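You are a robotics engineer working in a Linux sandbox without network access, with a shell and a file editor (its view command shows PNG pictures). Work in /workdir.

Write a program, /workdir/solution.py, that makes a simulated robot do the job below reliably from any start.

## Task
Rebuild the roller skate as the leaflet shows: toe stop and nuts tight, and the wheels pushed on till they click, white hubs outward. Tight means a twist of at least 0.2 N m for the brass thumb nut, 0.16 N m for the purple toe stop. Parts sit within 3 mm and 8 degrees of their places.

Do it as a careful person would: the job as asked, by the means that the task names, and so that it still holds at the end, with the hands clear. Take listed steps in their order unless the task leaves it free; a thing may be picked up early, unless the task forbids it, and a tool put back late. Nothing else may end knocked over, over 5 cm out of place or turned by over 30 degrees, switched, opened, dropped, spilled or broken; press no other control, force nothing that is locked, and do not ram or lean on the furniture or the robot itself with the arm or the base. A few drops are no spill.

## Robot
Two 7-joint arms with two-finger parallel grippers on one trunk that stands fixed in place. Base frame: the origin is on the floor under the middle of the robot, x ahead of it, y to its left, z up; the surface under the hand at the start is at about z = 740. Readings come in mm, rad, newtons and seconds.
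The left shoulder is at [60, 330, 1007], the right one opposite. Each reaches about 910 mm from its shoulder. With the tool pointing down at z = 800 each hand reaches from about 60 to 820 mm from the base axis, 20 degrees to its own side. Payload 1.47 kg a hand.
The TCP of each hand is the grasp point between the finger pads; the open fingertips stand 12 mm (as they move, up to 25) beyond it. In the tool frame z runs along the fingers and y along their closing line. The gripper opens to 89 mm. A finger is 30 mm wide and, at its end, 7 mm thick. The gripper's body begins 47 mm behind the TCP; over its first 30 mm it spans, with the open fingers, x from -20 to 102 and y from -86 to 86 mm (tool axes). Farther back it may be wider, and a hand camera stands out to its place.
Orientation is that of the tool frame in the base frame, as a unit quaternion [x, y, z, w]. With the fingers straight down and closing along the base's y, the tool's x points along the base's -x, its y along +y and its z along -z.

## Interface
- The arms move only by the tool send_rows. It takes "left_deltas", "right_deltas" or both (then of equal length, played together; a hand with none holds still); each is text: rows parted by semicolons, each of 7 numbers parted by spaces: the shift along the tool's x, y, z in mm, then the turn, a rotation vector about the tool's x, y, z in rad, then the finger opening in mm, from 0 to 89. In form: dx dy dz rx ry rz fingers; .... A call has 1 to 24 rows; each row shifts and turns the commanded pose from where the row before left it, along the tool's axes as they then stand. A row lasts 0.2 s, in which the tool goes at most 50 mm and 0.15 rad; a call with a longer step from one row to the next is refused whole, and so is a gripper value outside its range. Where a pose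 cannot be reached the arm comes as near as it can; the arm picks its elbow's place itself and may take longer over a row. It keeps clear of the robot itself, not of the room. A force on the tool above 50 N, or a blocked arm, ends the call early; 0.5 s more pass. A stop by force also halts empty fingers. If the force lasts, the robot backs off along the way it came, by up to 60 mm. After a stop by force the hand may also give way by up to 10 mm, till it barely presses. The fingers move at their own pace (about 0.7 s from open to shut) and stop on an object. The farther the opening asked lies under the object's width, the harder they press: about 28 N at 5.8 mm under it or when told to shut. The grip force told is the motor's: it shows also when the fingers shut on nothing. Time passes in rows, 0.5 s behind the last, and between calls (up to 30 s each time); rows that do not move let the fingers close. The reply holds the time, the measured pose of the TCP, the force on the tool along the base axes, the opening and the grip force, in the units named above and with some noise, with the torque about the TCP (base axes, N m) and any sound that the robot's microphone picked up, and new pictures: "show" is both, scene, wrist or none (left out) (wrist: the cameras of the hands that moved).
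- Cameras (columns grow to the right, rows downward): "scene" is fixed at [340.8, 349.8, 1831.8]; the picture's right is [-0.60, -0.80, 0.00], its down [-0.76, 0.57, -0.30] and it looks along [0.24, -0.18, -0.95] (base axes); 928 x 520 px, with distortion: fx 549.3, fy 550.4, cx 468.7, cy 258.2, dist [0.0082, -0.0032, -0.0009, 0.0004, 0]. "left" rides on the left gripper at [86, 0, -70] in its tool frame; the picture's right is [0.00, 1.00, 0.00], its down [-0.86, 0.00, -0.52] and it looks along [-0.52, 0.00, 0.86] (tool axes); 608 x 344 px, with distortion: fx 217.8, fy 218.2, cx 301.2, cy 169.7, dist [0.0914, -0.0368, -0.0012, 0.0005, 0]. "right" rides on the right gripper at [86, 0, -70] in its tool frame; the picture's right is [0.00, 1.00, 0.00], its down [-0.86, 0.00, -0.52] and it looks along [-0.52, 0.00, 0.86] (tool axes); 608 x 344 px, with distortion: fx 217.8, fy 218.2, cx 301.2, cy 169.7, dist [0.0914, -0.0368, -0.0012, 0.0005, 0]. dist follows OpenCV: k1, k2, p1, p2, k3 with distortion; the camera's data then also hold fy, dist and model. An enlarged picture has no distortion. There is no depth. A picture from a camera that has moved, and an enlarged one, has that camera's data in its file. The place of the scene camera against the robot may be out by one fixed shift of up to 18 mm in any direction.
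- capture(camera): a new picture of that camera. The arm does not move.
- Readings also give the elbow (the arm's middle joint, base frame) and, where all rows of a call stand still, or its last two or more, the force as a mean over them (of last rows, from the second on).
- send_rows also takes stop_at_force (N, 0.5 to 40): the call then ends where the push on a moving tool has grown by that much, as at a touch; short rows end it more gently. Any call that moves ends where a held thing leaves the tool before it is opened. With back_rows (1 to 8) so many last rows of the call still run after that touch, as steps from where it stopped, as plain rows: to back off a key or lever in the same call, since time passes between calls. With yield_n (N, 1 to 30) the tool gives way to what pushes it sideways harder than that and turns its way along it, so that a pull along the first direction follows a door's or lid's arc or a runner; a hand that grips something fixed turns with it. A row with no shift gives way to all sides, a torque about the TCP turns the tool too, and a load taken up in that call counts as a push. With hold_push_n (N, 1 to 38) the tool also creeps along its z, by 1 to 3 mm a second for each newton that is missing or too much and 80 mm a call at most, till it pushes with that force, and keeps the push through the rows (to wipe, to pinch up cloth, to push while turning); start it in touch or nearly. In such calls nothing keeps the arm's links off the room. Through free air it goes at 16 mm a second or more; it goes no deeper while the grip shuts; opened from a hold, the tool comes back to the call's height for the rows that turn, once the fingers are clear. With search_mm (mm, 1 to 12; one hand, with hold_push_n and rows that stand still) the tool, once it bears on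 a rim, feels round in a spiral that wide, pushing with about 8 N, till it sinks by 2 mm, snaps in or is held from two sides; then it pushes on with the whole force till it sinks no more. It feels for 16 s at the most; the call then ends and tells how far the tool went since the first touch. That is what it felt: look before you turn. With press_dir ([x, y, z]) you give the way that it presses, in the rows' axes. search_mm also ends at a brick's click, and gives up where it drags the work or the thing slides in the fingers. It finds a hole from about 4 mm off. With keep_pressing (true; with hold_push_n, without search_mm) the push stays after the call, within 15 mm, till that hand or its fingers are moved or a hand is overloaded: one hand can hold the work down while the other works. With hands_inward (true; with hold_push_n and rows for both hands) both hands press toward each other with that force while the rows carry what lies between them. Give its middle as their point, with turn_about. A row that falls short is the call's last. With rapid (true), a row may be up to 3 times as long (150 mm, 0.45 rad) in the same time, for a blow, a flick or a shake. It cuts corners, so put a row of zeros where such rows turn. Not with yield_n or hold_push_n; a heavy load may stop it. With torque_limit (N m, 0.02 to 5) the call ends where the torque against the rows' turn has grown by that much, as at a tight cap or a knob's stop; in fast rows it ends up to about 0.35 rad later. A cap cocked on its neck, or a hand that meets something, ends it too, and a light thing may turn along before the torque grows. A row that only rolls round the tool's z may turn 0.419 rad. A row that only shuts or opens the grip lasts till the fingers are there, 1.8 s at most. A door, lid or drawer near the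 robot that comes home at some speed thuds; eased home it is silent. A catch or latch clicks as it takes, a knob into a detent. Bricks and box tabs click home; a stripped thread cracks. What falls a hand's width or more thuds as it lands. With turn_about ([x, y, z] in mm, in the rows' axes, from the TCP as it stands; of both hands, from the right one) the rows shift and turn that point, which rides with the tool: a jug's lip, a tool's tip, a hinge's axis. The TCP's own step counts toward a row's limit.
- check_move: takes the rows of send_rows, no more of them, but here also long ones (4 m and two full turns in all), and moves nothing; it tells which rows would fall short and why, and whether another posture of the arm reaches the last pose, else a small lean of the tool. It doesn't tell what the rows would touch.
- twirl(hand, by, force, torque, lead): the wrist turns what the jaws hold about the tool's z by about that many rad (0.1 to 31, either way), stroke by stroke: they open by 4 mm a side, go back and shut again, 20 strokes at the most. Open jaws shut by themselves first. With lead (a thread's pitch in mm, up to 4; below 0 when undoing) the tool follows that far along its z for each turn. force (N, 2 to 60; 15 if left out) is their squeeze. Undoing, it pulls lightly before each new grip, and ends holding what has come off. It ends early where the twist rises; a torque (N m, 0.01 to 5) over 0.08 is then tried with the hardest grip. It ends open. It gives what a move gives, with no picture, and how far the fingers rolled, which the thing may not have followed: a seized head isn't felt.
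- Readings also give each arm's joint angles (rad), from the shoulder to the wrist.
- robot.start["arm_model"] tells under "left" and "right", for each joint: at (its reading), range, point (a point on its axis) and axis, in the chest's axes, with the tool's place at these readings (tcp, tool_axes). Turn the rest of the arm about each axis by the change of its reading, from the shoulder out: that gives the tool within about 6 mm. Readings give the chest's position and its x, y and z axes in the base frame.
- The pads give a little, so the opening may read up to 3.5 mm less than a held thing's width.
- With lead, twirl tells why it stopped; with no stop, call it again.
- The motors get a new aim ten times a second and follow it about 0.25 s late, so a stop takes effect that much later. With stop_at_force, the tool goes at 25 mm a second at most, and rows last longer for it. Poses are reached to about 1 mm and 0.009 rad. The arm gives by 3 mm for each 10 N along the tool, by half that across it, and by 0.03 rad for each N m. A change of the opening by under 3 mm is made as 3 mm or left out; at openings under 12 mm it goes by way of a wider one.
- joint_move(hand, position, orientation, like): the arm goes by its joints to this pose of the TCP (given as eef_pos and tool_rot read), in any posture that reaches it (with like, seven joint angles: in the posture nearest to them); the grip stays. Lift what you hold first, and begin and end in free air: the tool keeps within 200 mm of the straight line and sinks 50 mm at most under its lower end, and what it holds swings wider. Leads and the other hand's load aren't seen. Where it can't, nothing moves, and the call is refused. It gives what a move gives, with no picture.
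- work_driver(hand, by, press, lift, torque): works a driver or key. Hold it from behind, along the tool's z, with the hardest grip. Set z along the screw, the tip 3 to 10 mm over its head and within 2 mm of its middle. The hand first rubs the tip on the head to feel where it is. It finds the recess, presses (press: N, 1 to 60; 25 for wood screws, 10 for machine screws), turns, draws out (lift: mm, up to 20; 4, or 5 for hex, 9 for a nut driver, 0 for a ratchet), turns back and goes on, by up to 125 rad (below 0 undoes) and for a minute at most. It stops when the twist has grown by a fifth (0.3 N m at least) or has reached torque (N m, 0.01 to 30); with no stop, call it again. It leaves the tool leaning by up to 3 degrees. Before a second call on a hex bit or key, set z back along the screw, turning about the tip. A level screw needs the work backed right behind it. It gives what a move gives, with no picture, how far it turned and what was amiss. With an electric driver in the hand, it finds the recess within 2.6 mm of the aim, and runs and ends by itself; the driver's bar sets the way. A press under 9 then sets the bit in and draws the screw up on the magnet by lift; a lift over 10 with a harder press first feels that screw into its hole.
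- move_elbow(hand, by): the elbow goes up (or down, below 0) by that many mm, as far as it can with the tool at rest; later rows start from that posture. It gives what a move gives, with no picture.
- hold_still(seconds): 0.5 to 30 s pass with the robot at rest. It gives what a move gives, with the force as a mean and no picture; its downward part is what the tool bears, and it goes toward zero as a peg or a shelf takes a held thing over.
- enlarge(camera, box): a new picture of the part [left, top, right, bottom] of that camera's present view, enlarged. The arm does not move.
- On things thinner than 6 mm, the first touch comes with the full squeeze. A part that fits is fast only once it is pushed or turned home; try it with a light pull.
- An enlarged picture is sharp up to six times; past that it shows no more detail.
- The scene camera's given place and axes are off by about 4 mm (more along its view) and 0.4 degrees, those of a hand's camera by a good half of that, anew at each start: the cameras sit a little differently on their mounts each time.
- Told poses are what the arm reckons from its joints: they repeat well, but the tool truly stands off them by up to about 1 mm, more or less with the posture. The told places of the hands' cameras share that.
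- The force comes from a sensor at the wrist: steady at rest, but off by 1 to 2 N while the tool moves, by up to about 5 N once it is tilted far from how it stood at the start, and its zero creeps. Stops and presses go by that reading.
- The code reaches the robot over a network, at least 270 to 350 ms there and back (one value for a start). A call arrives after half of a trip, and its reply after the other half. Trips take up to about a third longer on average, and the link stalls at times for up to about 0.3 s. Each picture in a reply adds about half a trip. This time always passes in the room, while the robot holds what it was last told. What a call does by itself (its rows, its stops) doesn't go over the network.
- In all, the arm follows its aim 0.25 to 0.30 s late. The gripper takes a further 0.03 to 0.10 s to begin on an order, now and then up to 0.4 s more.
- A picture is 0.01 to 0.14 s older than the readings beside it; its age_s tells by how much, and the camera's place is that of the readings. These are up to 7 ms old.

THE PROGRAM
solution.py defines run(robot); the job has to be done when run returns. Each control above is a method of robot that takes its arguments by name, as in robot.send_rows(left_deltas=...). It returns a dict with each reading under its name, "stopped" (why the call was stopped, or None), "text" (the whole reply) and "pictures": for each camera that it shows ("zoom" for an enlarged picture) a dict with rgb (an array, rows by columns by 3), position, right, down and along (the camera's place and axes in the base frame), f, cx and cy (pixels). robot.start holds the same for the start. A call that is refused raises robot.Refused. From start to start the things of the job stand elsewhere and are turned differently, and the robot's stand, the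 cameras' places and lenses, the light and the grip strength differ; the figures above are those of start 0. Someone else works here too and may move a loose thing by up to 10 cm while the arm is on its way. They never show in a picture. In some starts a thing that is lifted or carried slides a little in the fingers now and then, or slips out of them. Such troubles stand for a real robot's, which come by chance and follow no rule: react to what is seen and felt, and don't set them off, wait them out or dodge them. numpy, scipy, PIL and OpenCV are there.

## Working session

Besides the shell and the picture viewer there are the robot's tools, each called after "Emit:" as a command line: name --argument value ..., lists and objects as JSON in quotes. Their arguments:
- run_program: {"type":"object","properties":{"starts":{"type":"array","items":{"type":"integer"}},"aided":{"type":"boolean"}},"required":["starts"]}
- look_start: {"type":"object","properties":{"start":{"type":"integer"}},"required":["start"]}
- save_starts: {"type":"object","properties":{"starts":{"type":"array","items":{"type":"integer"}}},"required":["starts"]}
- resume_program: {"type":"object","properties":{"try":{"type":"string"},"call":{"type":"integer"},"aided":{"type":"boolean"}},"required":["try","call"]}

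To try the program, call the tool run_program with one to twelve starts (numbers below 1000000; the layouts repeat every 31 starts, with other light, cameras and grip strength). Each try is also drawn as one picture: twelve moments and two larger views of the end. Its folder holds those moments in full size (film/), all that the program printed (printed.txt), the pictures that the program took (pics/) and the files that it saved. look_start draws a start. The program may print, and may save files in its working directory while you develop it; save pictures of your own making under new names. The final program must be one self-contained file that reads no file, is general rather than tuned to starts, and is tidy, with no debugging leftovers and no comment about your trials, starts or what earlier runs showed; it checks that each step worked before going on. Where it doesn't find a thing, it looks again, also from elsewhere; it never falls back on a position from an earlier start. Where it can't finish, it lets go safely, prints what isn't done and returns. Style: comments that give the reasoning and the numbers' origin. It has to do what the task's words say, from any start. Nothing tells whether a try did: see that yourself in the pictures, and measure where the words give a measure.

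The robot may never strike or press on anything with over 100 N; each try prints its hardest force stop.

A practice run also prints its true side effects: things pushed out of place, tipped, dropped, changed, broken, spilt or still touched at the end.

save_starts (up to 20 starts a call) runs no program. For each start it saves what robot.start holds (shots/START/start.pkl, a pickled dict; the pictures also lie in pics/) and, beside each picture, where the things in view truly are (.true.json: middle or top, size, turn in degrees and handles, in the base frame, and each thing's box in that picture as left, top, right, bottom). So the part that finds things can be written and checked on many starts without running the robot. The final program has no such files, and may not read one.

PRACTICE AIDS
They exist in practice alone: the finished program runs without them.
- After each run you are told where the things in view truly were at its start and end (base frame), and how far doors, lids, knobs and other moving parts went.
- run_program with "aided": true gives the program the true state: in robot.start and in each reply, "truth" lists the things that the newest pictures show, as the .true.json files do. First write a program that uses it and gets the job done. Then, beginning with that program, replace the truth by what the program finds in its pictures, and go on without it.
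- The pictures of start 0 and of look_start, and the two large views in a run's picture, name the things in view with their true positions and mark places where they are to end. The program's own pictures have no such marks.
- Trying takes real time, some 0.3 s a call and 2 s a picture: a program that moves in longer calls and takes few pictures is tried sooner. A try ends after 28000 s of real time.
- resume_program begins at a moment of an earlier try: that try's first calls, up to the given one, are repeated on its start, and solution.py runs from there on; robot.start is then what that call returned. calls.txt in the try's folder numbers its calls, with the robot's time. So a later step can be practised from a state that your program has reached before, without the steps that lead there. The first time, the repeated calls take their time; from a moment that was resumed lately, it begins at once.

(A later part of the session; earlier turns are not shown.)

```bash
cd /workdir/dev; ls; wc -l geo.py models.py arm.py plan.py job.py main.py dbg.py quiet.py stub.py harness.py; cat mk.sh; cat geo.py
```

```text
arm.py
bak1
bak2
bak3
brief.sh
cal.py
dbg.py
e1.py
e10.py
e11.py
e12.py
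e13.py
e14.py
e2.py
e3.py
e4.py
e5.py
e6.py
e7.py
e8.py
e9.py
ex.py
geo.py
harness.py
job.py
job_old.py
lib0.py
main.py
meas.py
mk.sh
models.py
off.py
plan.py
quiet.py
sheet.py
stub.py
t1.py
t11.py
t12.py
t13.py
t14.py
t15.py
t16.py
t17.py
t18.py
t19.py
t2.py
t20.py
t21.py
t22.py
t23.py
t24.py
t25.py
t26.py
t27.py
t28.py
t29.py
t3.py
t30.py
t31.py
t32.py
t33.py
t34.py
t35.py
t4.py
t5.py
t6.py
t7.py
t8.py
t9.py
tri.py
  382 geo.py
  249 models.py
  181 arm.py
  233 plan.py
  675 job.py
   18 main.py
   25 dbg.py
    8 quiet.py
   14 stub.py
   50 harness.py
 1835 total
#!/bin/bash
# mk.sh main [resume-file]
cd /workdir/dev
{ cat geo.py models.py arm.py plan.py job.py $EXTRA dbg.py quiet.py stub.py harness.py $1.py; echo "RESUME = '$2'"; echo "COUNT = ${3:-99}"; } > ../solution.py
python3 -m py_compile ../solution.py
import collections
import functools
import itertools
import math
import operator

import cv2
import numpy as np
from scipy.optimize import linear_sum_assignment
from scipy.spatial import cKDTree
from scipy.spatial.transform import Rotation

X, Y, Z = np.eye(3)
rad = math.radians
first = operator.itemgetter(0)
FIXED = 1e-4  # the leeway of a shift or turn that a fit must leave alone
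LEANING = (3, 3, 3, 0.2, 0.2, 0.2)  # and the leeways of a part that may lie anyhow


# ---------------------------------------------------------------- geometry
# A pose is a 4 x 4 matrix; lengths are mm, angles rad.

def unit(v):
    v = np.asarray(v, float)
    return v / np.maximum(np.linalg.norm(v, axis=-1, keepdims=True), 1e-9)


def spin(rotvec):
    return cv2.Rodrigues(np.asarray(rotvec, float))[0]


def rotvec_of(R):
    return Rotation.from_matrix(R).as_rotvec()


def pose(p=(0, 0, 0), R=None):
    T = np.eye(4)
    T[:3, 3] = p
    if R is not None:
        T[:3, :3] = R
    return T


def inverse(T):
    return pose(-T[:3, :3].T @ T[:3, 3], T[:3, :3].T)


def apply(T, points):
    return np.asarray(points, float) @ T[:3, :3].T + T[:3, 3]


def shifted(T, by):
    return pose(T[:3, 3] + by, T[:3, :3])


def turned(T, rotvec, about):
    """The pose T after a turn about an axis through the point `about`."""
    R = spin(rotvec)
    return pose(about + R @ (T[:3, 3] - about), R @ T[:3, :3])


def frame(axis):
    """Some rotation whose z is `axis`."""
    z = unit(axis)
    y = unit(np.cross(z, X if abs(z[0]) < 0.9 else -Z))
    return np.c_[np.cross(y, z), y, z]


def bearing(v):
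    return math.atan2(v[1], v[0])


def wrap(angle):
    return (angle + math.pi) % (2 * math.pi) - math.pi


class Solid:
    """A box, or a cylinder along its own z, by its pose and half sizes.

    A cylinder may have a `bore` of some radius, or a `taper` by which it narrows downward (mm a mm).
    Both count in pictures, not for distances. `drawn` tells whether it shows edges: True, False or 'outline'.
    """

    def __init__(self, T, half, is_round, drawn=True, taper=0.0, bore=0.0):
        self.T, self.half, self.is_round = T, np.array(half, float), is_round
        self.drawn, self.taper, self.bore = drawn, taper, bore

    def moved(self, T):
        return Solid(T @ self.T, self.half, self.is_round, self.drawn, self.taper, self.bore)

    def radius(self, z):
        return self.half[0] - self.taper * (self.half[2] - z)

    def local(self, points):
        return (points - self.T[:3, 3]) @ self.T[:3, :3]

    def distance(self, points):
        q = np.abs(self.local(points))
        if self.is_round:
            q = np.stack([np.hypot(q[..., 0], q[..., 1]), q[..., 2]], -1) - self.half[1:]
        else:
            q = q - self.half
        return np.linalg.norm(np.maximum(q, 0), axis=-1) + np.minimum(q.max(-1), 0)

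    def hides(self, eye, points):
        """Which points it hides; it is shrunk a little so as not to hide its own outline."""
        o, d, half = self.local(eye), self.local(points) - self.local(eye), self.half - 0.15
        d[np.abs(d) < 1e-9] = 1e-9
        a, b = (-half - o) / d, (half - o) / d
        enter, leave = np.minimum(a, b).max(1), np.maximum(a, b).min(1)
        if self.is_round:
            dd = d[:, 0] ** 2 + d[:, 1] ** 2
            mid = -(d[:, :2] @ o[:2]) / dd
            chord = np.sqrt(np.maximum(mid ** 2 - (o[:2] @ o[:2] - half[0] ** 2) / dd, 0))
            enter, leave = np.maximum(enter, mid - chord), np.minimum(leave, mid + chord)
        hit = (enter < leave) & (enter < 1) & (leave > 0)
        if self.taper or self.bore:
            x, y, z = (o + np.linspace(enter, np.minimum(leave, 1), 9 if self.taper else 2)[..., None] * d).T
            out = np.hypot(x, y)
            hit &= (out < self.radius(z) - 0.15 if self.taper else out > self.bore + 0.15).any(1)
        return hit

    def edges(self, eye, step):
        """Its rims and outline as seen from `eye`: a list of (points, tangents)."""
        c, R, h = self.T[:3, 3], self.T[:3, :3], self.half
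        if self.is_round:
            ends = [(c + z * R[:, 2], self.radius(z)) for z in (-h[2], h[2])]
            found = [circle(end, R, radius, step) for end, radius in ends]
            e = self.local(eye)
            if self.drawn == 'outline':  # a rounded rim shows only where the surface turns away
                points, tangents = found[int(e[2] > 0)]
                away = (np.cross(tangents, R[:, 2]) * (eye - points)).sum(1) < 0
                found[int(e[2] > 0)] = points[away], tangents[away]
            cosine = self.radius(e[2]) / max(math.hypot(e[0], e[1]), 1e-9)
            if abs(cosine) < 0.95:
                for a in (bearing(e) - math.acos(cosine), bearing(e) + math.acos(cosine)):
                    out = R[:, 0] * math.cos(a) + R[:, 1] * math.sin(a)
                    found.append(line(*(end + radius * out for end, radius in ends), step))
            return found
        arms = (R * h).T
        return [line(mid - arms[i], mid + arms[i], step) for i in range(3)
                for mid in (c + s * arms[i - 1] + t * arms[i - 2] for s in (-1, 1) for t in (-1, 1))]


def rod(radius, start, end, drawn=True):
    start, end = np.array(start, float), np.array(end, float)
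    return Solid(pose((start + end) / 2, frame(end - start)),
                 [radius, radius, np.linalg.norm(end - start) / 2], True, drawn)


def post(radius, z0, z1, x=0.0, y=0.0, drawn=True, **options):
    return Solid(pose((x, y, (z0 + z1) / 2)), [radius, radius, (z1 - z0) / 2], True, drawn, **options)


def box(xs, ys, zs, drawn=True):
    spans = np.array([xs, ys, zs], float)
    return Solid(pose(spans.mean(1)), np.abs(spans[:, 1] - spans[:, 0]) / 2, False, drawn)


def circle(centre, R, radius, step):
    a = np.linspace(0, 2 * math.pi, max(12, int(2 * math.pi * radius / step)), endpoint=False)[:, None]
    return (centre + radius * (np.cos(a) * R[:, 0] + np.sin(a) * R[:, 1]),
            np.cos(a) * R[:, 1] - np.sin(a) * R[:, 0])


def line(a, b, step):
    n = max(1, int(np.linalg.norm(b - a) / step))
    return a + (np.arange(n)[:, None] + 0.5) / n * (b - a), np.tile(unit(b - a), (n, 1))


def skin(solids, step):
    """Points spread over the surfaces of solids, their edges included."""
    points = []
    for s in solids:
        axes = [np.linspace(-h, h, max(2, math.ceil(2 * h / step) + 1)) for h in s.half]
        grid = np.stack(np.meshgrid(*axes), -1).reshape(-1, 3)
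        grid = grid[(np.abs(grid) > s.half - 1e-6).any(1)]
        if s.is_round:  # squeeze the square section into a round one
            grid[:, :2] = unit(grid[:, :2]) * np.abs(grid[:, :2]).max(1, keepdims=True)
        points.append(apply(s.T, grid))
    return np.concatenate(points)


class Shape:
    """A thing's solids, and level circles (x, y, z, radius) on them: holes, hubs, chamfers."""

    def __init__(self, solids, circles=()):
        self.solids, self.circles = list(solids), list(circles)

    def placed(self, T):
        return [s.moved(T) for s in self.solids]

    def edges(self, T, eye, step, screens=()):
        """Points and tangents of the edges that `eye` sees with the thing at T, past the solids `screens`."""
        solids = self.placed(T)
        found = [e for s in solids if s.drawn for e in s.edges(eye, step)]
        found += [circle(apply(T, c[:3]), T[:3, :3], c[3], step) for c in self.circles]
        points, tangents = (np.concatenate(part) for part in zip(*found))
        seen = np.ones(len(points), bool)
        for s in solids + list(screens):
            seen &= ~s.hides(eye, points)
        return points[seen], tangents[seen]


# ---------------------------------------------------------------- pictures

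def camera_of(picture):
    """The told pose of a picture's camera: x to the right, y down, z along the view."""
    return pose(picture['position'], spin(rotvec_of(np.c_[picture['right'], picture['down'], picture['along']])))


class View:
    """A picture with its camera; `screens` are solids known to stand in it (the fingers)."""

    def __init__(self, picture, camera=None, screens=()):
        camera = camera_of(picture) if camera is None else camera
        self.rgb, self.eye, self.axes = np.asarray(picture['rgb']), camera[:3, 3], camera[:3, :3].T
        self.f = np.array([picture['f'], picture.get('fy', picture['f'])])
        self.centre = np.array([picture['cx'], picture['cy']])
        self.dist = np.array(picture.get('dist', np.zeros(5)), float)
        self.size = np.array(self.rgb.shape[1::-1])
        self.screens = list(screens)

    def project(self, points):
        v = (np.asarray(points, float) - self.eye) @ self.axes.T
        depth = np.maximum(v[..., 2], 1.0)
        x, y = v[..., 0] / depth, v[..., 1] / depth
        k1, k2, p1, p2, _ = self.dist
        r2 = np.minimum(x * x + y * y, 3.0)  # the lens model folds back beyond the picture's corners
        k = 1 + k1 * r2 + k2 * r2 * r2
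        u = np.stack([x * k + 2 * p1 * x * y + p2 * (r2 + 2 * x * x),
                      y * k + 2 * p2 * x * y + p1 * (r2 + 2 * y * y)], -1)
        return u * self.f + self.centre

    def inside(self, uv, margin=1):
        return ((uv >= margin) & (uv <= self.size - 1 - margin)).all(-1)

    def ray(self, uv):
        aim = (np.asarray(uv, float) - self.centre) / self.f
        v = aim.copy()
        for _ in range(12):  # undo the distortion by iteration
            d = np.concatenate([v, np.ones(v.shape[:-1] + (1,))], -1) @ self.axes
            v = v + aim - (self.project(self.eye + 100 * d) - self.centre) / self.f
        return unit(d)

    def on_level(self, uv, z):
        d = self.ray(uv)
        return self.eye + d * (z - self.eye[2]) / np.minimum(d[..., 2:], -1e-3)

    def pixel_size(self, point):
        return max((point - self.eye) @ self.axes[2], 20.0) / self.f[0]

    def slopes(self):
        """Each colour's slope along columns and rows, in units of the picture's own grain."""
        image = cv2.GaussianBlur(np.log(self.rgb.astype(np.float32) + 30), (0, 0), 0.9)
        gx, gy = cv2.Sobel(image, -1, 1, 0), cv2.Sobel(image, -1, 0, 1)
        grain = np.float32(np.clip(np.percentile(np.sqrt((gx ** 2 + gy ** 2).sum(2)), 35), 0.03, 0.09))
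        return gx / grain, gy / grain

    def directions(self):
        """The direction of the edge at each pixel, as a vector at twice its angle: an edge has no front or back."""
        gx, gy = self.slopes
        xx, yy, xy = (gx * gx).sum(2), (gy * gy).sum(2), (gx * gy).sum(2)
        return cv2.GaussianBlur(np.dstack([xx - yy, 2 * xy]) / (xx + yy + 4)[..., None], (0, 0), 1.2)

    def outline(self, shape, T, screens=(), spacing=3.0):
        """The shape's visible edges: their points in space and in the picture, and their normals there."""
        step = spacing * self.pixel_size(T[:3, 3])
        points, tangents = shape.edges(T, self.eye, step, self.screens + list(screens))
        uv = self.project(points)
        along = unit(self.project(points + 0.05 * tangents) - uv)
        return points, uv, np.c_[-along[:, 1], along[:, 0]]

    def edge_peaks(self, uv, normals, reach):
        """Where edges cross each normal within `reach` pixels, and how clear they are (0 to 1)."""
        offsets = np.arange(-reach - 1, reach + 1.1, 0.5)
        at = (uv[:, None] + offsets[:, None] * normals[:, None]).astype(np.float32)
        gx, gy = (cv2.remap(g, at[..., 0], at[..., 1], cv2.INTER_LINEAR) for g in self.slopes)
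        nx, ny = normals[:, 0, None, None], normals[:, 1, None, None]
        across = np.linalg.norm(gx * nx + gy * ny, axis=2)
        lengthwise = np.linalg.norm(gx * ny - gy * nx, axis=2)
        before, here, after = across[:, :-4], across[:, 2:-2], across[:, 4:]
        peak = (here >= across[:, 1:-3]) & (here > across[:, 3:-1])
        between = np.clip((after - before) / np.maximum(2 * (2 * here - before - after), 1e-6), -0.5, 0.5)
        excess = np.maximum(here - 1.5 * lengthwise[:, 2:-2] - 0.7, 0)
        return offsets[2:-2] + between, peak * excess / (excess + 1.5)


def edge_misfits(view, shape, T, screens, reach):
    """For each edge point of the shape, the likeliest edge of the picture within `reach` pixels.

    Returns the points, their normals, the edges' offsets, how clear they are, and each point's share:
    points that fall together in the picture count as one, so that no pose gains by lining up its rims.
    """
    points, uv, normals = view.outline(shape, T, screens)
    keep = view.inside(uv, 3)
    points, uv, normals = points[keep], uv[keep], normals[keep]
    if not len(points):
        return points, normals, np.zeros(0), np.zeros(0), np.zeros(0)
    offsets, clear = view.edge_peaks(uv, normals, math.ceil(reach))
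    weights = clear * np.exp(-2 * (offsets / reach) ** 2)
    best = np.arange(len(uv)), weights.argmax(1)
    shares = 1 / cKDTree(uv).query_ball_point(uv, 2.4, return_length=True)
    return points, normals, offsets[best], weights[best], shares


def fit(shape, guess, views, leeway, screens=(), pull=8.0, axes=None):
    """Pulls the shape's edges onto those of the pictures and returns its pose.

    leeway: how far the guess may be off, as three shifts and three turns along `axes` (else the base's).
    pull: from how many pixels away an edge draws at first.
    """
    basis = np.kron(np.eye(2), np.eye(3) if axes is None else axes)
    stiffness = basis @ np.diag(1 / np.square(leeway)) @ basis.T
    T = guess
    for reach in np.r_[np.geomspace(pull, 2.5, 6), 2.5, 2.5]:
        lhs = stiffness.copy()
        rhs = -stiffness @ np.r_[T[:3, 3] - guess[:3, 3], rotvec_of(T[:3, :3] @ guess[:3, :3].T)]
        for view in views:
            points, normals, offsets, weights, shares = edge_misfits(view, shape, T, screens, reach)
            uv = view.project(points)
            push = np.stack([((view.project(points + 0.01 * a) - uv) * normals).sum(1) / 0.01 for a in (X, Y, Z)], 1)
            J = np.c_[push, np.cross(points - T[:3, 3], push)]
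            weights = weights * shares / 8  # neighbouring points share their errors
            lhs += J.T @ (J * weights[:, None])
            rhs += J.T @ (weights * offsets)
        step = np.linalg.solve(lhs, rhs)
        T = shifted(turned(T, step[3:], T[:3, 3]), step[:3])
    return T


def best_fit(shape, guesses, views, leeway, screens=(), **options):
    """The best of the fits from several guesses, as (support, pose). Support is 0 for no edge in place, 1 for all."""
    best, most = (0.0, None), -np.inf
    for guess in guesses:
        T = fit(shape, guess, views, leeway, screens, **options)
        weights, shares = np.concatenate([edge_misfits(view, shape, T, screens, 2.5)[3:] for view in views], 1)
        evidence = (weights - 0.25) @ shares  # the sum, so that a pose gains nothing by showing fewer edges
        if evidence > most:
            best, most = (float(weights @ shares / max(shares.sum(), 40)), T), evidence
    return best


def search(shape, guess, view, reach, screens=(), across=Z, count=1):
    """Slides the shape's outline over the picture, up to `reach` mm; returns the best (score, pose) pairs.

    The poses are shifted in the plane whose normal is `across`. Edges score by their direction alone,
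    so that clutter averages out and faint steel edges count like strong ones.
    """
    _, uv, normals = view.outline(shape, guess, screens, 2.0)
    if len(uv) < 12:
        return []
    span = int(min(reach / view.pixel_size(guess[:3, 3]), 400)) + 1
    low = np.floor(uv.min(0)).astype(int)
    size = np.ceil(uv.max(0)).astype(int) - low + 1
    if size.max() > 1500:
        return []
    template = np.zeros((size[1], size[0], 2), np.float32)
    cells = np.rint(uv - low).astype(int)
    np.add.at(template, (cells[:, 1], cells[:, 0]),
              np.c_[normals[:, 0] ** 2 - normals[:, 1] ** 2, 2 * normals[:, 0] * normals[:, 1]] / len(uv))
    move = np.float32([[1, 0, span - low[0]], [0, 1, span - low[1]]])
    scores = cv2.matchTemplate(cv2.warpAffine(view.directions, move, tuple(int(n) for n in size + 2 * span)),
                               template, cv2.TM_CCORR)
    found, middle = [], view.project(guess[:3, 3])
    for _ in range(count):
        _, score, _, at = cv2.minMaxLoc(scores)
        d = view.ray(middle + at - span)
        found.append((score, pose(view.eye + d * ((guess[:3, 3] - view.eye) @ across) / (d @ across), guess[:3, :3])))
        cv2.circle(scores, at, max(3, int(3 / view.pixel_size(guess[:3, 3]))), -1.0, -1)
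    return found


def recognise(shape, guesses, views, reach, leeway, count=1, wanted=lambda T: True, across=Z, **options):
    """The best fit among the `wanted` poses that searches in the first view turn up, as (support, pose)."""
    found = [f for G in guesses for f in search(shape, G, views[0], reach, across=across, count=count)]
    likeliest = itertools.islice((T for _, T in sorted(found, key=lambda f: -f[0]) if wanted(T)), 12)
    # A thing's outline changes with its place in the picture, so search once more from close by.
    guesses = [G for T in likeliest for _, G in search(shape, T, views[0], 6, across=across)]
    return best_fit(shape, guesses, views, leeway, **options)
```

```bash
cd /workdir/dev; cat models.py
```

```text
# ---------------------------------------------------------------- the kit
# Sizes are those of the kit's parts, measured with the hand cameras.

TABLE_Z = 740.0     # the task's height of the top; every grip and fit measures its own heights
PLATE_HEIGHT = 160.0
BOARD_THICKNESS = 10.0

# Skate frame: the middle of the plate's top between the kingpins, x toward the heel, z up.
KINGPIN_X = {'front': -42.0, 'rear': 42.0}
SEAT_TOP, KINGPIN_TOP = 8.0, 58.0
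STUD_X, BOSS_TOP, STUD_TOP = -111.0, 14.0, 26.0


def skate_shape():
    solids = [box((-121, 103), (-19.6, 19.6), (-3, 0)),
              post(10.7, 0, BOSS_TOP - 0.4, STUD_X), post(4, BOSS_TOP, STUD_TOP - 1.3, STUD_X),
              post(3, BOSS_TOP, STUD_TOP, STUD_X, drawn=False),
              # sole, boot and stand matter only as things to keep clear of
              post(44, -45, -4, -88, drawn=False), box((-88, 122), (-46, 46), (-45, -4), False),
              box((-108, 0), (-34, 34), (-62, -45), False), box((-50, 0), (-38, 38), (-95, -45), False),
              box((0, 122), (-47, 47), (-PLATE_HEIGHT, -45), False)]
    circles = [(STUD_X, 0, STUD_TOP, 3.0)]
    for x in KINGPIN_X.values():
        cup = x + math.copysign(36, x)
        solids += [post(12.2, 0, SEAT_TOP - 0.5, x), post(4.55, SEAT_TOP, 46, x),
                   post(4.87, 46, KINGPIN_TOP - 1.3, x), post(4, 46, KINGPIN_TOP, x, drawn=False),
                   post(8, 0, 13.8, cup)]
        circles += [(x, 0, KINGPIN_TOP, 4.0), (cup, 0, 13.8, 5.7)]
    return Shape(solids, circles)


SKATE = skate_shape()


class Kind:
    """One sort of part. `width` is what the fingers span.

    `ups` are the directions in its own frame that can point up as it lies on a level top.
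    """

    def __init__(self, name, shape, width, height, colour, ups=(Z, X)):
        self.name, self.shape, self.width, self.height = name, shape, width, height
        self.colour, self.ups, self.two_sided = colour, unit(ups), len(ups) > 2
        self.skin = skin(shape.solids, 6)
        self.middle = self.skin.mean(0)
        self.radius = np.linalg.norm(self.skin - self.middle, axis=1).max()

    def lying(self, up, at, yaw=0.0):
        """Its pose with its middle over the point `at` and its lowest point as high as that."""
        R = spin(yaw * Z) @ frame(up).T
        return pose(at - R @ self.middle * (1, 1, 0) - (self.skin @ up).min() * Z, R)

    def lies(self, at):
        """All its poses at rest there, close enough together that one of them fits."""
        yaws = np.radians(np.arange(0, 360, 6))
        return [self.lying(up, at, yaw) for up in self.ups for yaw in (yaws if self is TRUCK or abs(up[2]) < 1 else [0])]

    def tumbles(self, T):
        """Poses in the place of T that it can take when it leans on something; a truck keeps its axle's bearing."""
        rolls = np.radians(np.arange(0, 360, 30))
        if self is not TRUCK:
            return [pose(T[:3, 3], spin(yaw * Z) @ spin(rad(tilt) * Y))
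                    for yaw in rolls for tilt in range(15, 180 if self is TOE_STOP else 90, 20)]
        return [pose(apply(T, AXLE) - R @ AXLE, R) for end in (-1, 1) for pitch in (-0.4, 0, 0.4) for roll in rolls
                for R in [spin((bearing(T[:3, 1]) + end * math.pi / 2) * Z) @ spin(pitch * X) @ spin(roll * Y)]]


def ring(name, height, radius, flat, chamfer, colour, drawn=True):
    """`flat` is the radius of its faces; over the height `chamfer` it widens from there to the full radius."""
    end, bore = height / 2, 5.33
    shape = Shape([post(radius, chamfer - end, end - chamfer, drawn=drawn, bore=bore),
                   post(flat, -end, end, drawn=False, bore=bore)], [(0, 0, z, r) for z in (-end, end) for r in (bore, flat)])
    return Kind(name, shape, 2 * radius, height, colour)


# Round parts have their origin in the middle and z along the hole: up on the skate, or outward for a wheel.
WASHER = ring('steel washer', 5.0, 13.4, 12.7, 0.75, 'steel')
ORANGE = ring('orange cushion', 12.0, 12.4, 11.95, 0.8, 'warm', 'outline')
BLUE = ring('blue cushion', 11.0, 12.35, 11.95, 0.9, 'blue', 'outline')
NUT = ring('brass thumb nut', 11.0, 13.2, 12.4, 1.2, 'warm')
TOE_STOP = Kind('toe stop', Shape([post(19, -4, 12.6), post(15.8, 0, 15.5, drawn=False),  # rubber, chamfer, cone
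                                   post(19, -15.5, -4, taper=0.7)],
                                  [(0, 0, 15.5, 15.8), (0, 0, -15.5, 5.0)]),
                38.0, 31.0, 'purple', (Z, X, -Z))
WHEEL = Kind('wheel', Shape([post(26.55, -12, 12), post(24.55, -15, 15, drawn=False)],  # tread, sides
                            [(0, 0, z, r) for z in (-15, 15) for r in (24.55, 16.6)] + [(0, 0, -15, 5.3)]),
             54.0, 30.0, 'pink', (Z, X, -Z))

# Truck frame: the middle of its ring, x toward the pivot, y along the axle.
AXLE_X, AXLE_Z, TUBE_END, AXLE_END = 24.0, 12.0, 35.5, 63.3
AXLE, WHEEL_SEAT = np.array([AXLE_X, 0, AXLE_Z]), 36.0
TRUCK = Kind('truck', Shape([post(14.58, -3, 3, bore=5.45),
                             rod(6.9, (AXLE_X, -TUBE_END, AXLE_Z), (AXLE_X, TUBE_END, AXLE_Z)),
                             rod(3.8, (AXLE_X, -AXLE_END, AXLE_Z), (AXLE_X, AXLE_END, AXLE_Z)),
                             box((28, 41), (-11.2, 11.2), (-2, 14)), box((12, 30), (-8, 8), (-3, 3), False),  # block, link
                             post(3.6, -22, 0, 36, drawn='outline')], [(0, 0, s, 5.45) for s in (-3, 3)]),
             14.0, 6.0, 'steel',
             # upright on its stand; off that it rests on pivot, ring and one axle end, on its block, or upside down
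             (Z, (0.39, 0.43, 0.81), (0.39, -0.43, 0.81), -X, (0.38, 0, -0.92)))


def board_layout(side):
    """The parts on a board and the board itself, from its top under the blue cushion, x away from the wheels.

    side: +1 where the nut lies toward +y, -1 for the mirror image. Washers and the truck stand on raised pegs.
    """
    parts = [(kind, pose((0, side * y, z))) for kind, y, z in
             ((WASHER, -110, 10.5), (ORANGE, -55, 6), (BLUE, 0, 5.5), (WASHER, 55, 10.5), (NUT, 113, 5.5))]
    parts.append((TRUCK, pose((-117, side * 68, 27.2))))
    parts += [(WHEEL, pose((-105, side * y, 30), frame(side * Y))) for y in (-113, -45)]
    solids = [box((-148, 38.5), (side * -143, side * 153), (-BOARD_THICKNESS, 0))]
    pegs = ((7, 8, 0, -110), (4, 17, 0, -110), (4, 12, 0, -55), (4, 12, 0, 0), (7, 8, 0, 55), (4, 17, 0, 55),
            (11, 24, -117, 68), (4, 35, -117, 68))
    solids += [post(radius, 0, top, x, side * y, drawn=False) for radius, top, x, y in pegs]
    solids += [box((x - 2.5, x + 2.5), (side * y - 21, side * y + 21), (0, 6), False)  # the wheels' rails
               for x in (-120, -90) for y in (-113, -45)]
    return parts, Shape(solids)


# ---------------------------------------------------------------- the hand
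# Tool frame. The figures are the task's, with the outline filled in from pictures of the hand.

OPEN = 89.0


def fingertip(gap):
    """How far the fingertips stand beyond the TCP: they swing on 55 mm links, from 12 mm (open) to 25."""
    return math.sqrt(55 ** 2 - (gap / 2 - 9) ** 2) - 30


def finger_solids(gap, pad=0.0):
    g, tip = gap / 2, fingertip(gap)
    return [box((-half - pad, half + pad), (s * (g + y0 - pad), s * (g + y1 + pad)), (tip + z0, tip + z1 + pad))
            for s in (-1, 1) for half, y0, y1, z0, z1 in
            ((15, 0, 7.5, -38, 0), (15, 5, 14, -42, -12), (12, 2, 25, -57, -36), (10, 10, 52, -100, -52))]


HAND_BODY = [box((-20, 20), (-45, 45), (-77, -47)), box((-32, 32), (-50, 50), (-135, -77)),
             post(44, -290, -135), box((-62, -30), (-18, 18), (-118, -72)),
             box((72, 103), (-15, 15), (-98, -64)), rod(7, (30, 0, -120), (86, 0, -80))]


def pads_shape(gap):
    """The fingertips as the hand's own camera sees them: a rubber pad on a plate."""
    g, tip = gap / 2, fingertip(gap)
    return Shape([box((-15, 15), (s * (g + y0), s * (g + y1)), (tip - 70, tip + z1))
                  for s in (-1, 1) for y0, y1, z1 in ((0, 2, -1.0), (2.2, 7.6, -0.15))])


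# ---------------------------------------------------------------- finding things

# Hue from and to (degrees), saturation from and to, brightness from and to.
COLOURS = {'pink': (325, 363, 0.45, 1, 0.15, 1), 'purple': (268, 322, 0.3, 1, 0.1, 1),
           'blue': (195, 250, 0.3, 1, 0.1, 1), 'orange': (12, 30, 0.7, 1, 0.25, 1),
           'wood': (26, 46, 0.4, 0.85, 0.2, 1), 'steel': (0, 360, 0, 0.55, 0.1, 1),
           'warm': (5, 70, 0.25, 1, 0.1, 1)}  # orange and brass as they look in any light; their sizes differ


def has_colour(rgb, name):
    hsv = cv2.cvtColor(np.atleast_2d(rgb).reshape(1, -1, 3).astype(np.float32) / 255, cv2.COLOR_RGB2HSV)
    h, s, v = hsv[0].T
    h0, h1, s0, s1, v0, v1 = COLOURS[name]
    return (((h - h0) % 360 <= h1 - h0) & (s >= s0) & (s <= s1) & (v >= v0) & (v <= v1)).reshape(np.shape(rgb)[:-1])


def colours_at(view, points):
    """The picture's colours where these points are; black outside it."""
    uv = view.project(points).astype(np.float32)
    flat = uv.reshape(-1, uv.shape[-2], 2) if uv.ndim > 2 else uv[None]
    return cv2.remap(view.rgb, flat[..., 0], flat[..., 1], cv2.INTER_LINEAR).reshape(uv.shape[:-1] + (3,))


def blobs(view, colour, z, least, most):
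    """Patches of a colour whose area at the height z lies between the two (mm²): their middles at that height."""
    mask = cv2.morphologyEx(has_colour(view.rgb, colour).astype(np.uint8), cv2.MORPH_CLOSE, np.ones((3, 3)))
    _, _, stats, middles = cv2.connectedComponentsWithStats(mask)
    found = [(stat[cv2.CC_STAT_AREA], view.on_level(uv, z)) for stat, uv in zip(stats[1:], middles[1:]) if stat[4] > 4]
    found = [(area * view.pixel_size(p) ** 2, p) for area, p in found if np.hypot(*p[:2]) < 1150]
    return [p for area, p in sorted(found, key=lambda f: -f[0]) if least < area < most]


def spot_boards(view):
    """Boards in a picture as (score, pose, side): from each blue patch, the turn that puts the rest in place."""
    z = TABLE_Z + BOARD_THICKNESS
    yaws = np.radians(np.arange(0, 360, 2))
    turns = Rotation.from_rotvec(yaws[:, None] * Z).as_matrix()
    patch = np.array([(x, y, 0) for x in (-8, 0, 8) for y in (-8, 0, 8)])
    signs = [('pink', 0.25, patch + (-105, -113, 35)), ('pink', 0.25, patch + (-105, -45, 35)),
             ('orange', 0.25, patch + (0, -55, 12)),
             ('wood', 0.25, np.array([(x, y, 0) for x in (-45, 28) for y in (-125, -60, 20, 85, 140)]))]
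    found = []
    for blue in blobs(view, 'blue', z + BLUE.height, 150, 900)[:8]:
        origin = np.r_[blue[:2], z]
        for side in (-1, 1):
            score = sum(weight * has_colour(colours_at(view, origin + (points * (1, side, 1)) @ turns.transpose(0, 2, 1)),
                                            colour).mean(1) for colour, weight, points in signs)
            score = sum(np.roll(score, k) for k in range(-2, 3)) / 5
            found.append((float(score.max()), pose(origin, turns[score.argmax()]), side))
    return sorted((f for f in found if f[0] > 0.55), key=lambda f: -f[0])


def strangeness(view, kind, point, boards, known):
    """How much each pixel round the point looks like a stray part, from 0 to 1.

    It must have the part's colour, lie on no `known` solid, and differ in tint from the boards, from the table
    and from what is usual round it. Tints are ratios of red, green and blue, which shadows hardly change.
    """
    size = view.pixel_size(point)
    light = np.log(cv2.GaussianBlur(view.rgb, (0, 0), 1).astype(np.float32) + 12)
    tint = np.clip(128 + 100 * (light - light.mean(2, keepdims=True)), 0, 255).astype(np.uint8)
    usual = [cv2.medianBlur(tint, 2 * min(int(55 / size), 100) + 1)]  # over twice a wheel's width
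    for margin in (-20, 20):  # along the boards' edges: on the wood, and on the table
        rim = skin([box((-148 - margin, 38 + margin), (-148 - margin, 148 + margin), (-1, 0))], 12)
        rim = rim[(np.abs(rim[:, 0] + 55) > 92 + margin) | (np.abs(rim[:, 1]) > 147 + margin)]
        uv = view.project(np.concatenate([apply(board, rim) for board in boards]))
        uv = uv[view.inside(uv)].astype(int)
        usual += [np.median(tint[uv[:, 1], uv[:, 0]], 0)] if len(uv) > 10 else []
    unlike = np.min([np.linalg.norm(np.float32(tint) - other, axis=2) for other in usual], 0)
    strange = np.float32(np.clip(unlike / 12 - 0.5, 0, 1) * has_colour(view.rgb, kind.colour))  # steel differs by 12 to 30
    for solid in known + view.screens:
        hull = cv2.convexHull(np.clip(view.project(skin([solid], 10)), -3000, 3000).astype(np.int32))
        cv2.fillConvexPoly(strange, hull, 0)
    return cv2.morphologyEx(strange, cv2.MORPH_OPEN, np.ones((math.ceil(3.5 / size),) * 2))  # edges mix two tints


def suspects(view, strange, kind, point):
    """Up to six strange lumps within 170 mm of the point, at its height; the near ones count for more."""
    size, lumps = view.pixel_size(point), []
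    blurred = cv2.GaussianBlur(strange, (0, 0), 7 / size)
    while blurred.max() > 0.12:
        _, most, _, at = cv2.minMaxLoc(blurred)
        spot = view.on_level(at, point[2])
        lumps.append((np.linalg.norm(spot - point), most, spot))
        cv2.circle(blurred, at, int((kind.radius + 10) / size), 0.0, -1)
    return [spot for away, _, spot in sorted(lumps, key=lambda lump: lump[0] / 300 - lump[1]) if away < 170][:6]


def white_side_out(view, T):
    """A wheel's pose with z toward its white hub, if the camera sees enough of one side to tell."""
    side = math.copysign(1, (view.eye - T[:3, 3]) @ T[:3, 2])
    face = T[:3, 3] + side * WHEEL.height / 2 * T[:3, 2]
    if side * unit(view.eye - face) @ T[:3, 2] < 0.2:
        return T
    hub, tyre = (np.median(colours_at(view, circle(face, T[:3, :3], r, 1)[0]), 0) for r in (12, 21))
    print('  hub', side, round(side * unit(view.eye - face) @ T[:3, 2], 2), hub, tyre)  #D
    is_white = hub[1] > 0.5 * tyre[0]  # a white hub is about as green as the pink beside it is red, a black one a fifth
    return T if is_white == (side > 0) else T @ pose(R=spin(math.pi * X))
```

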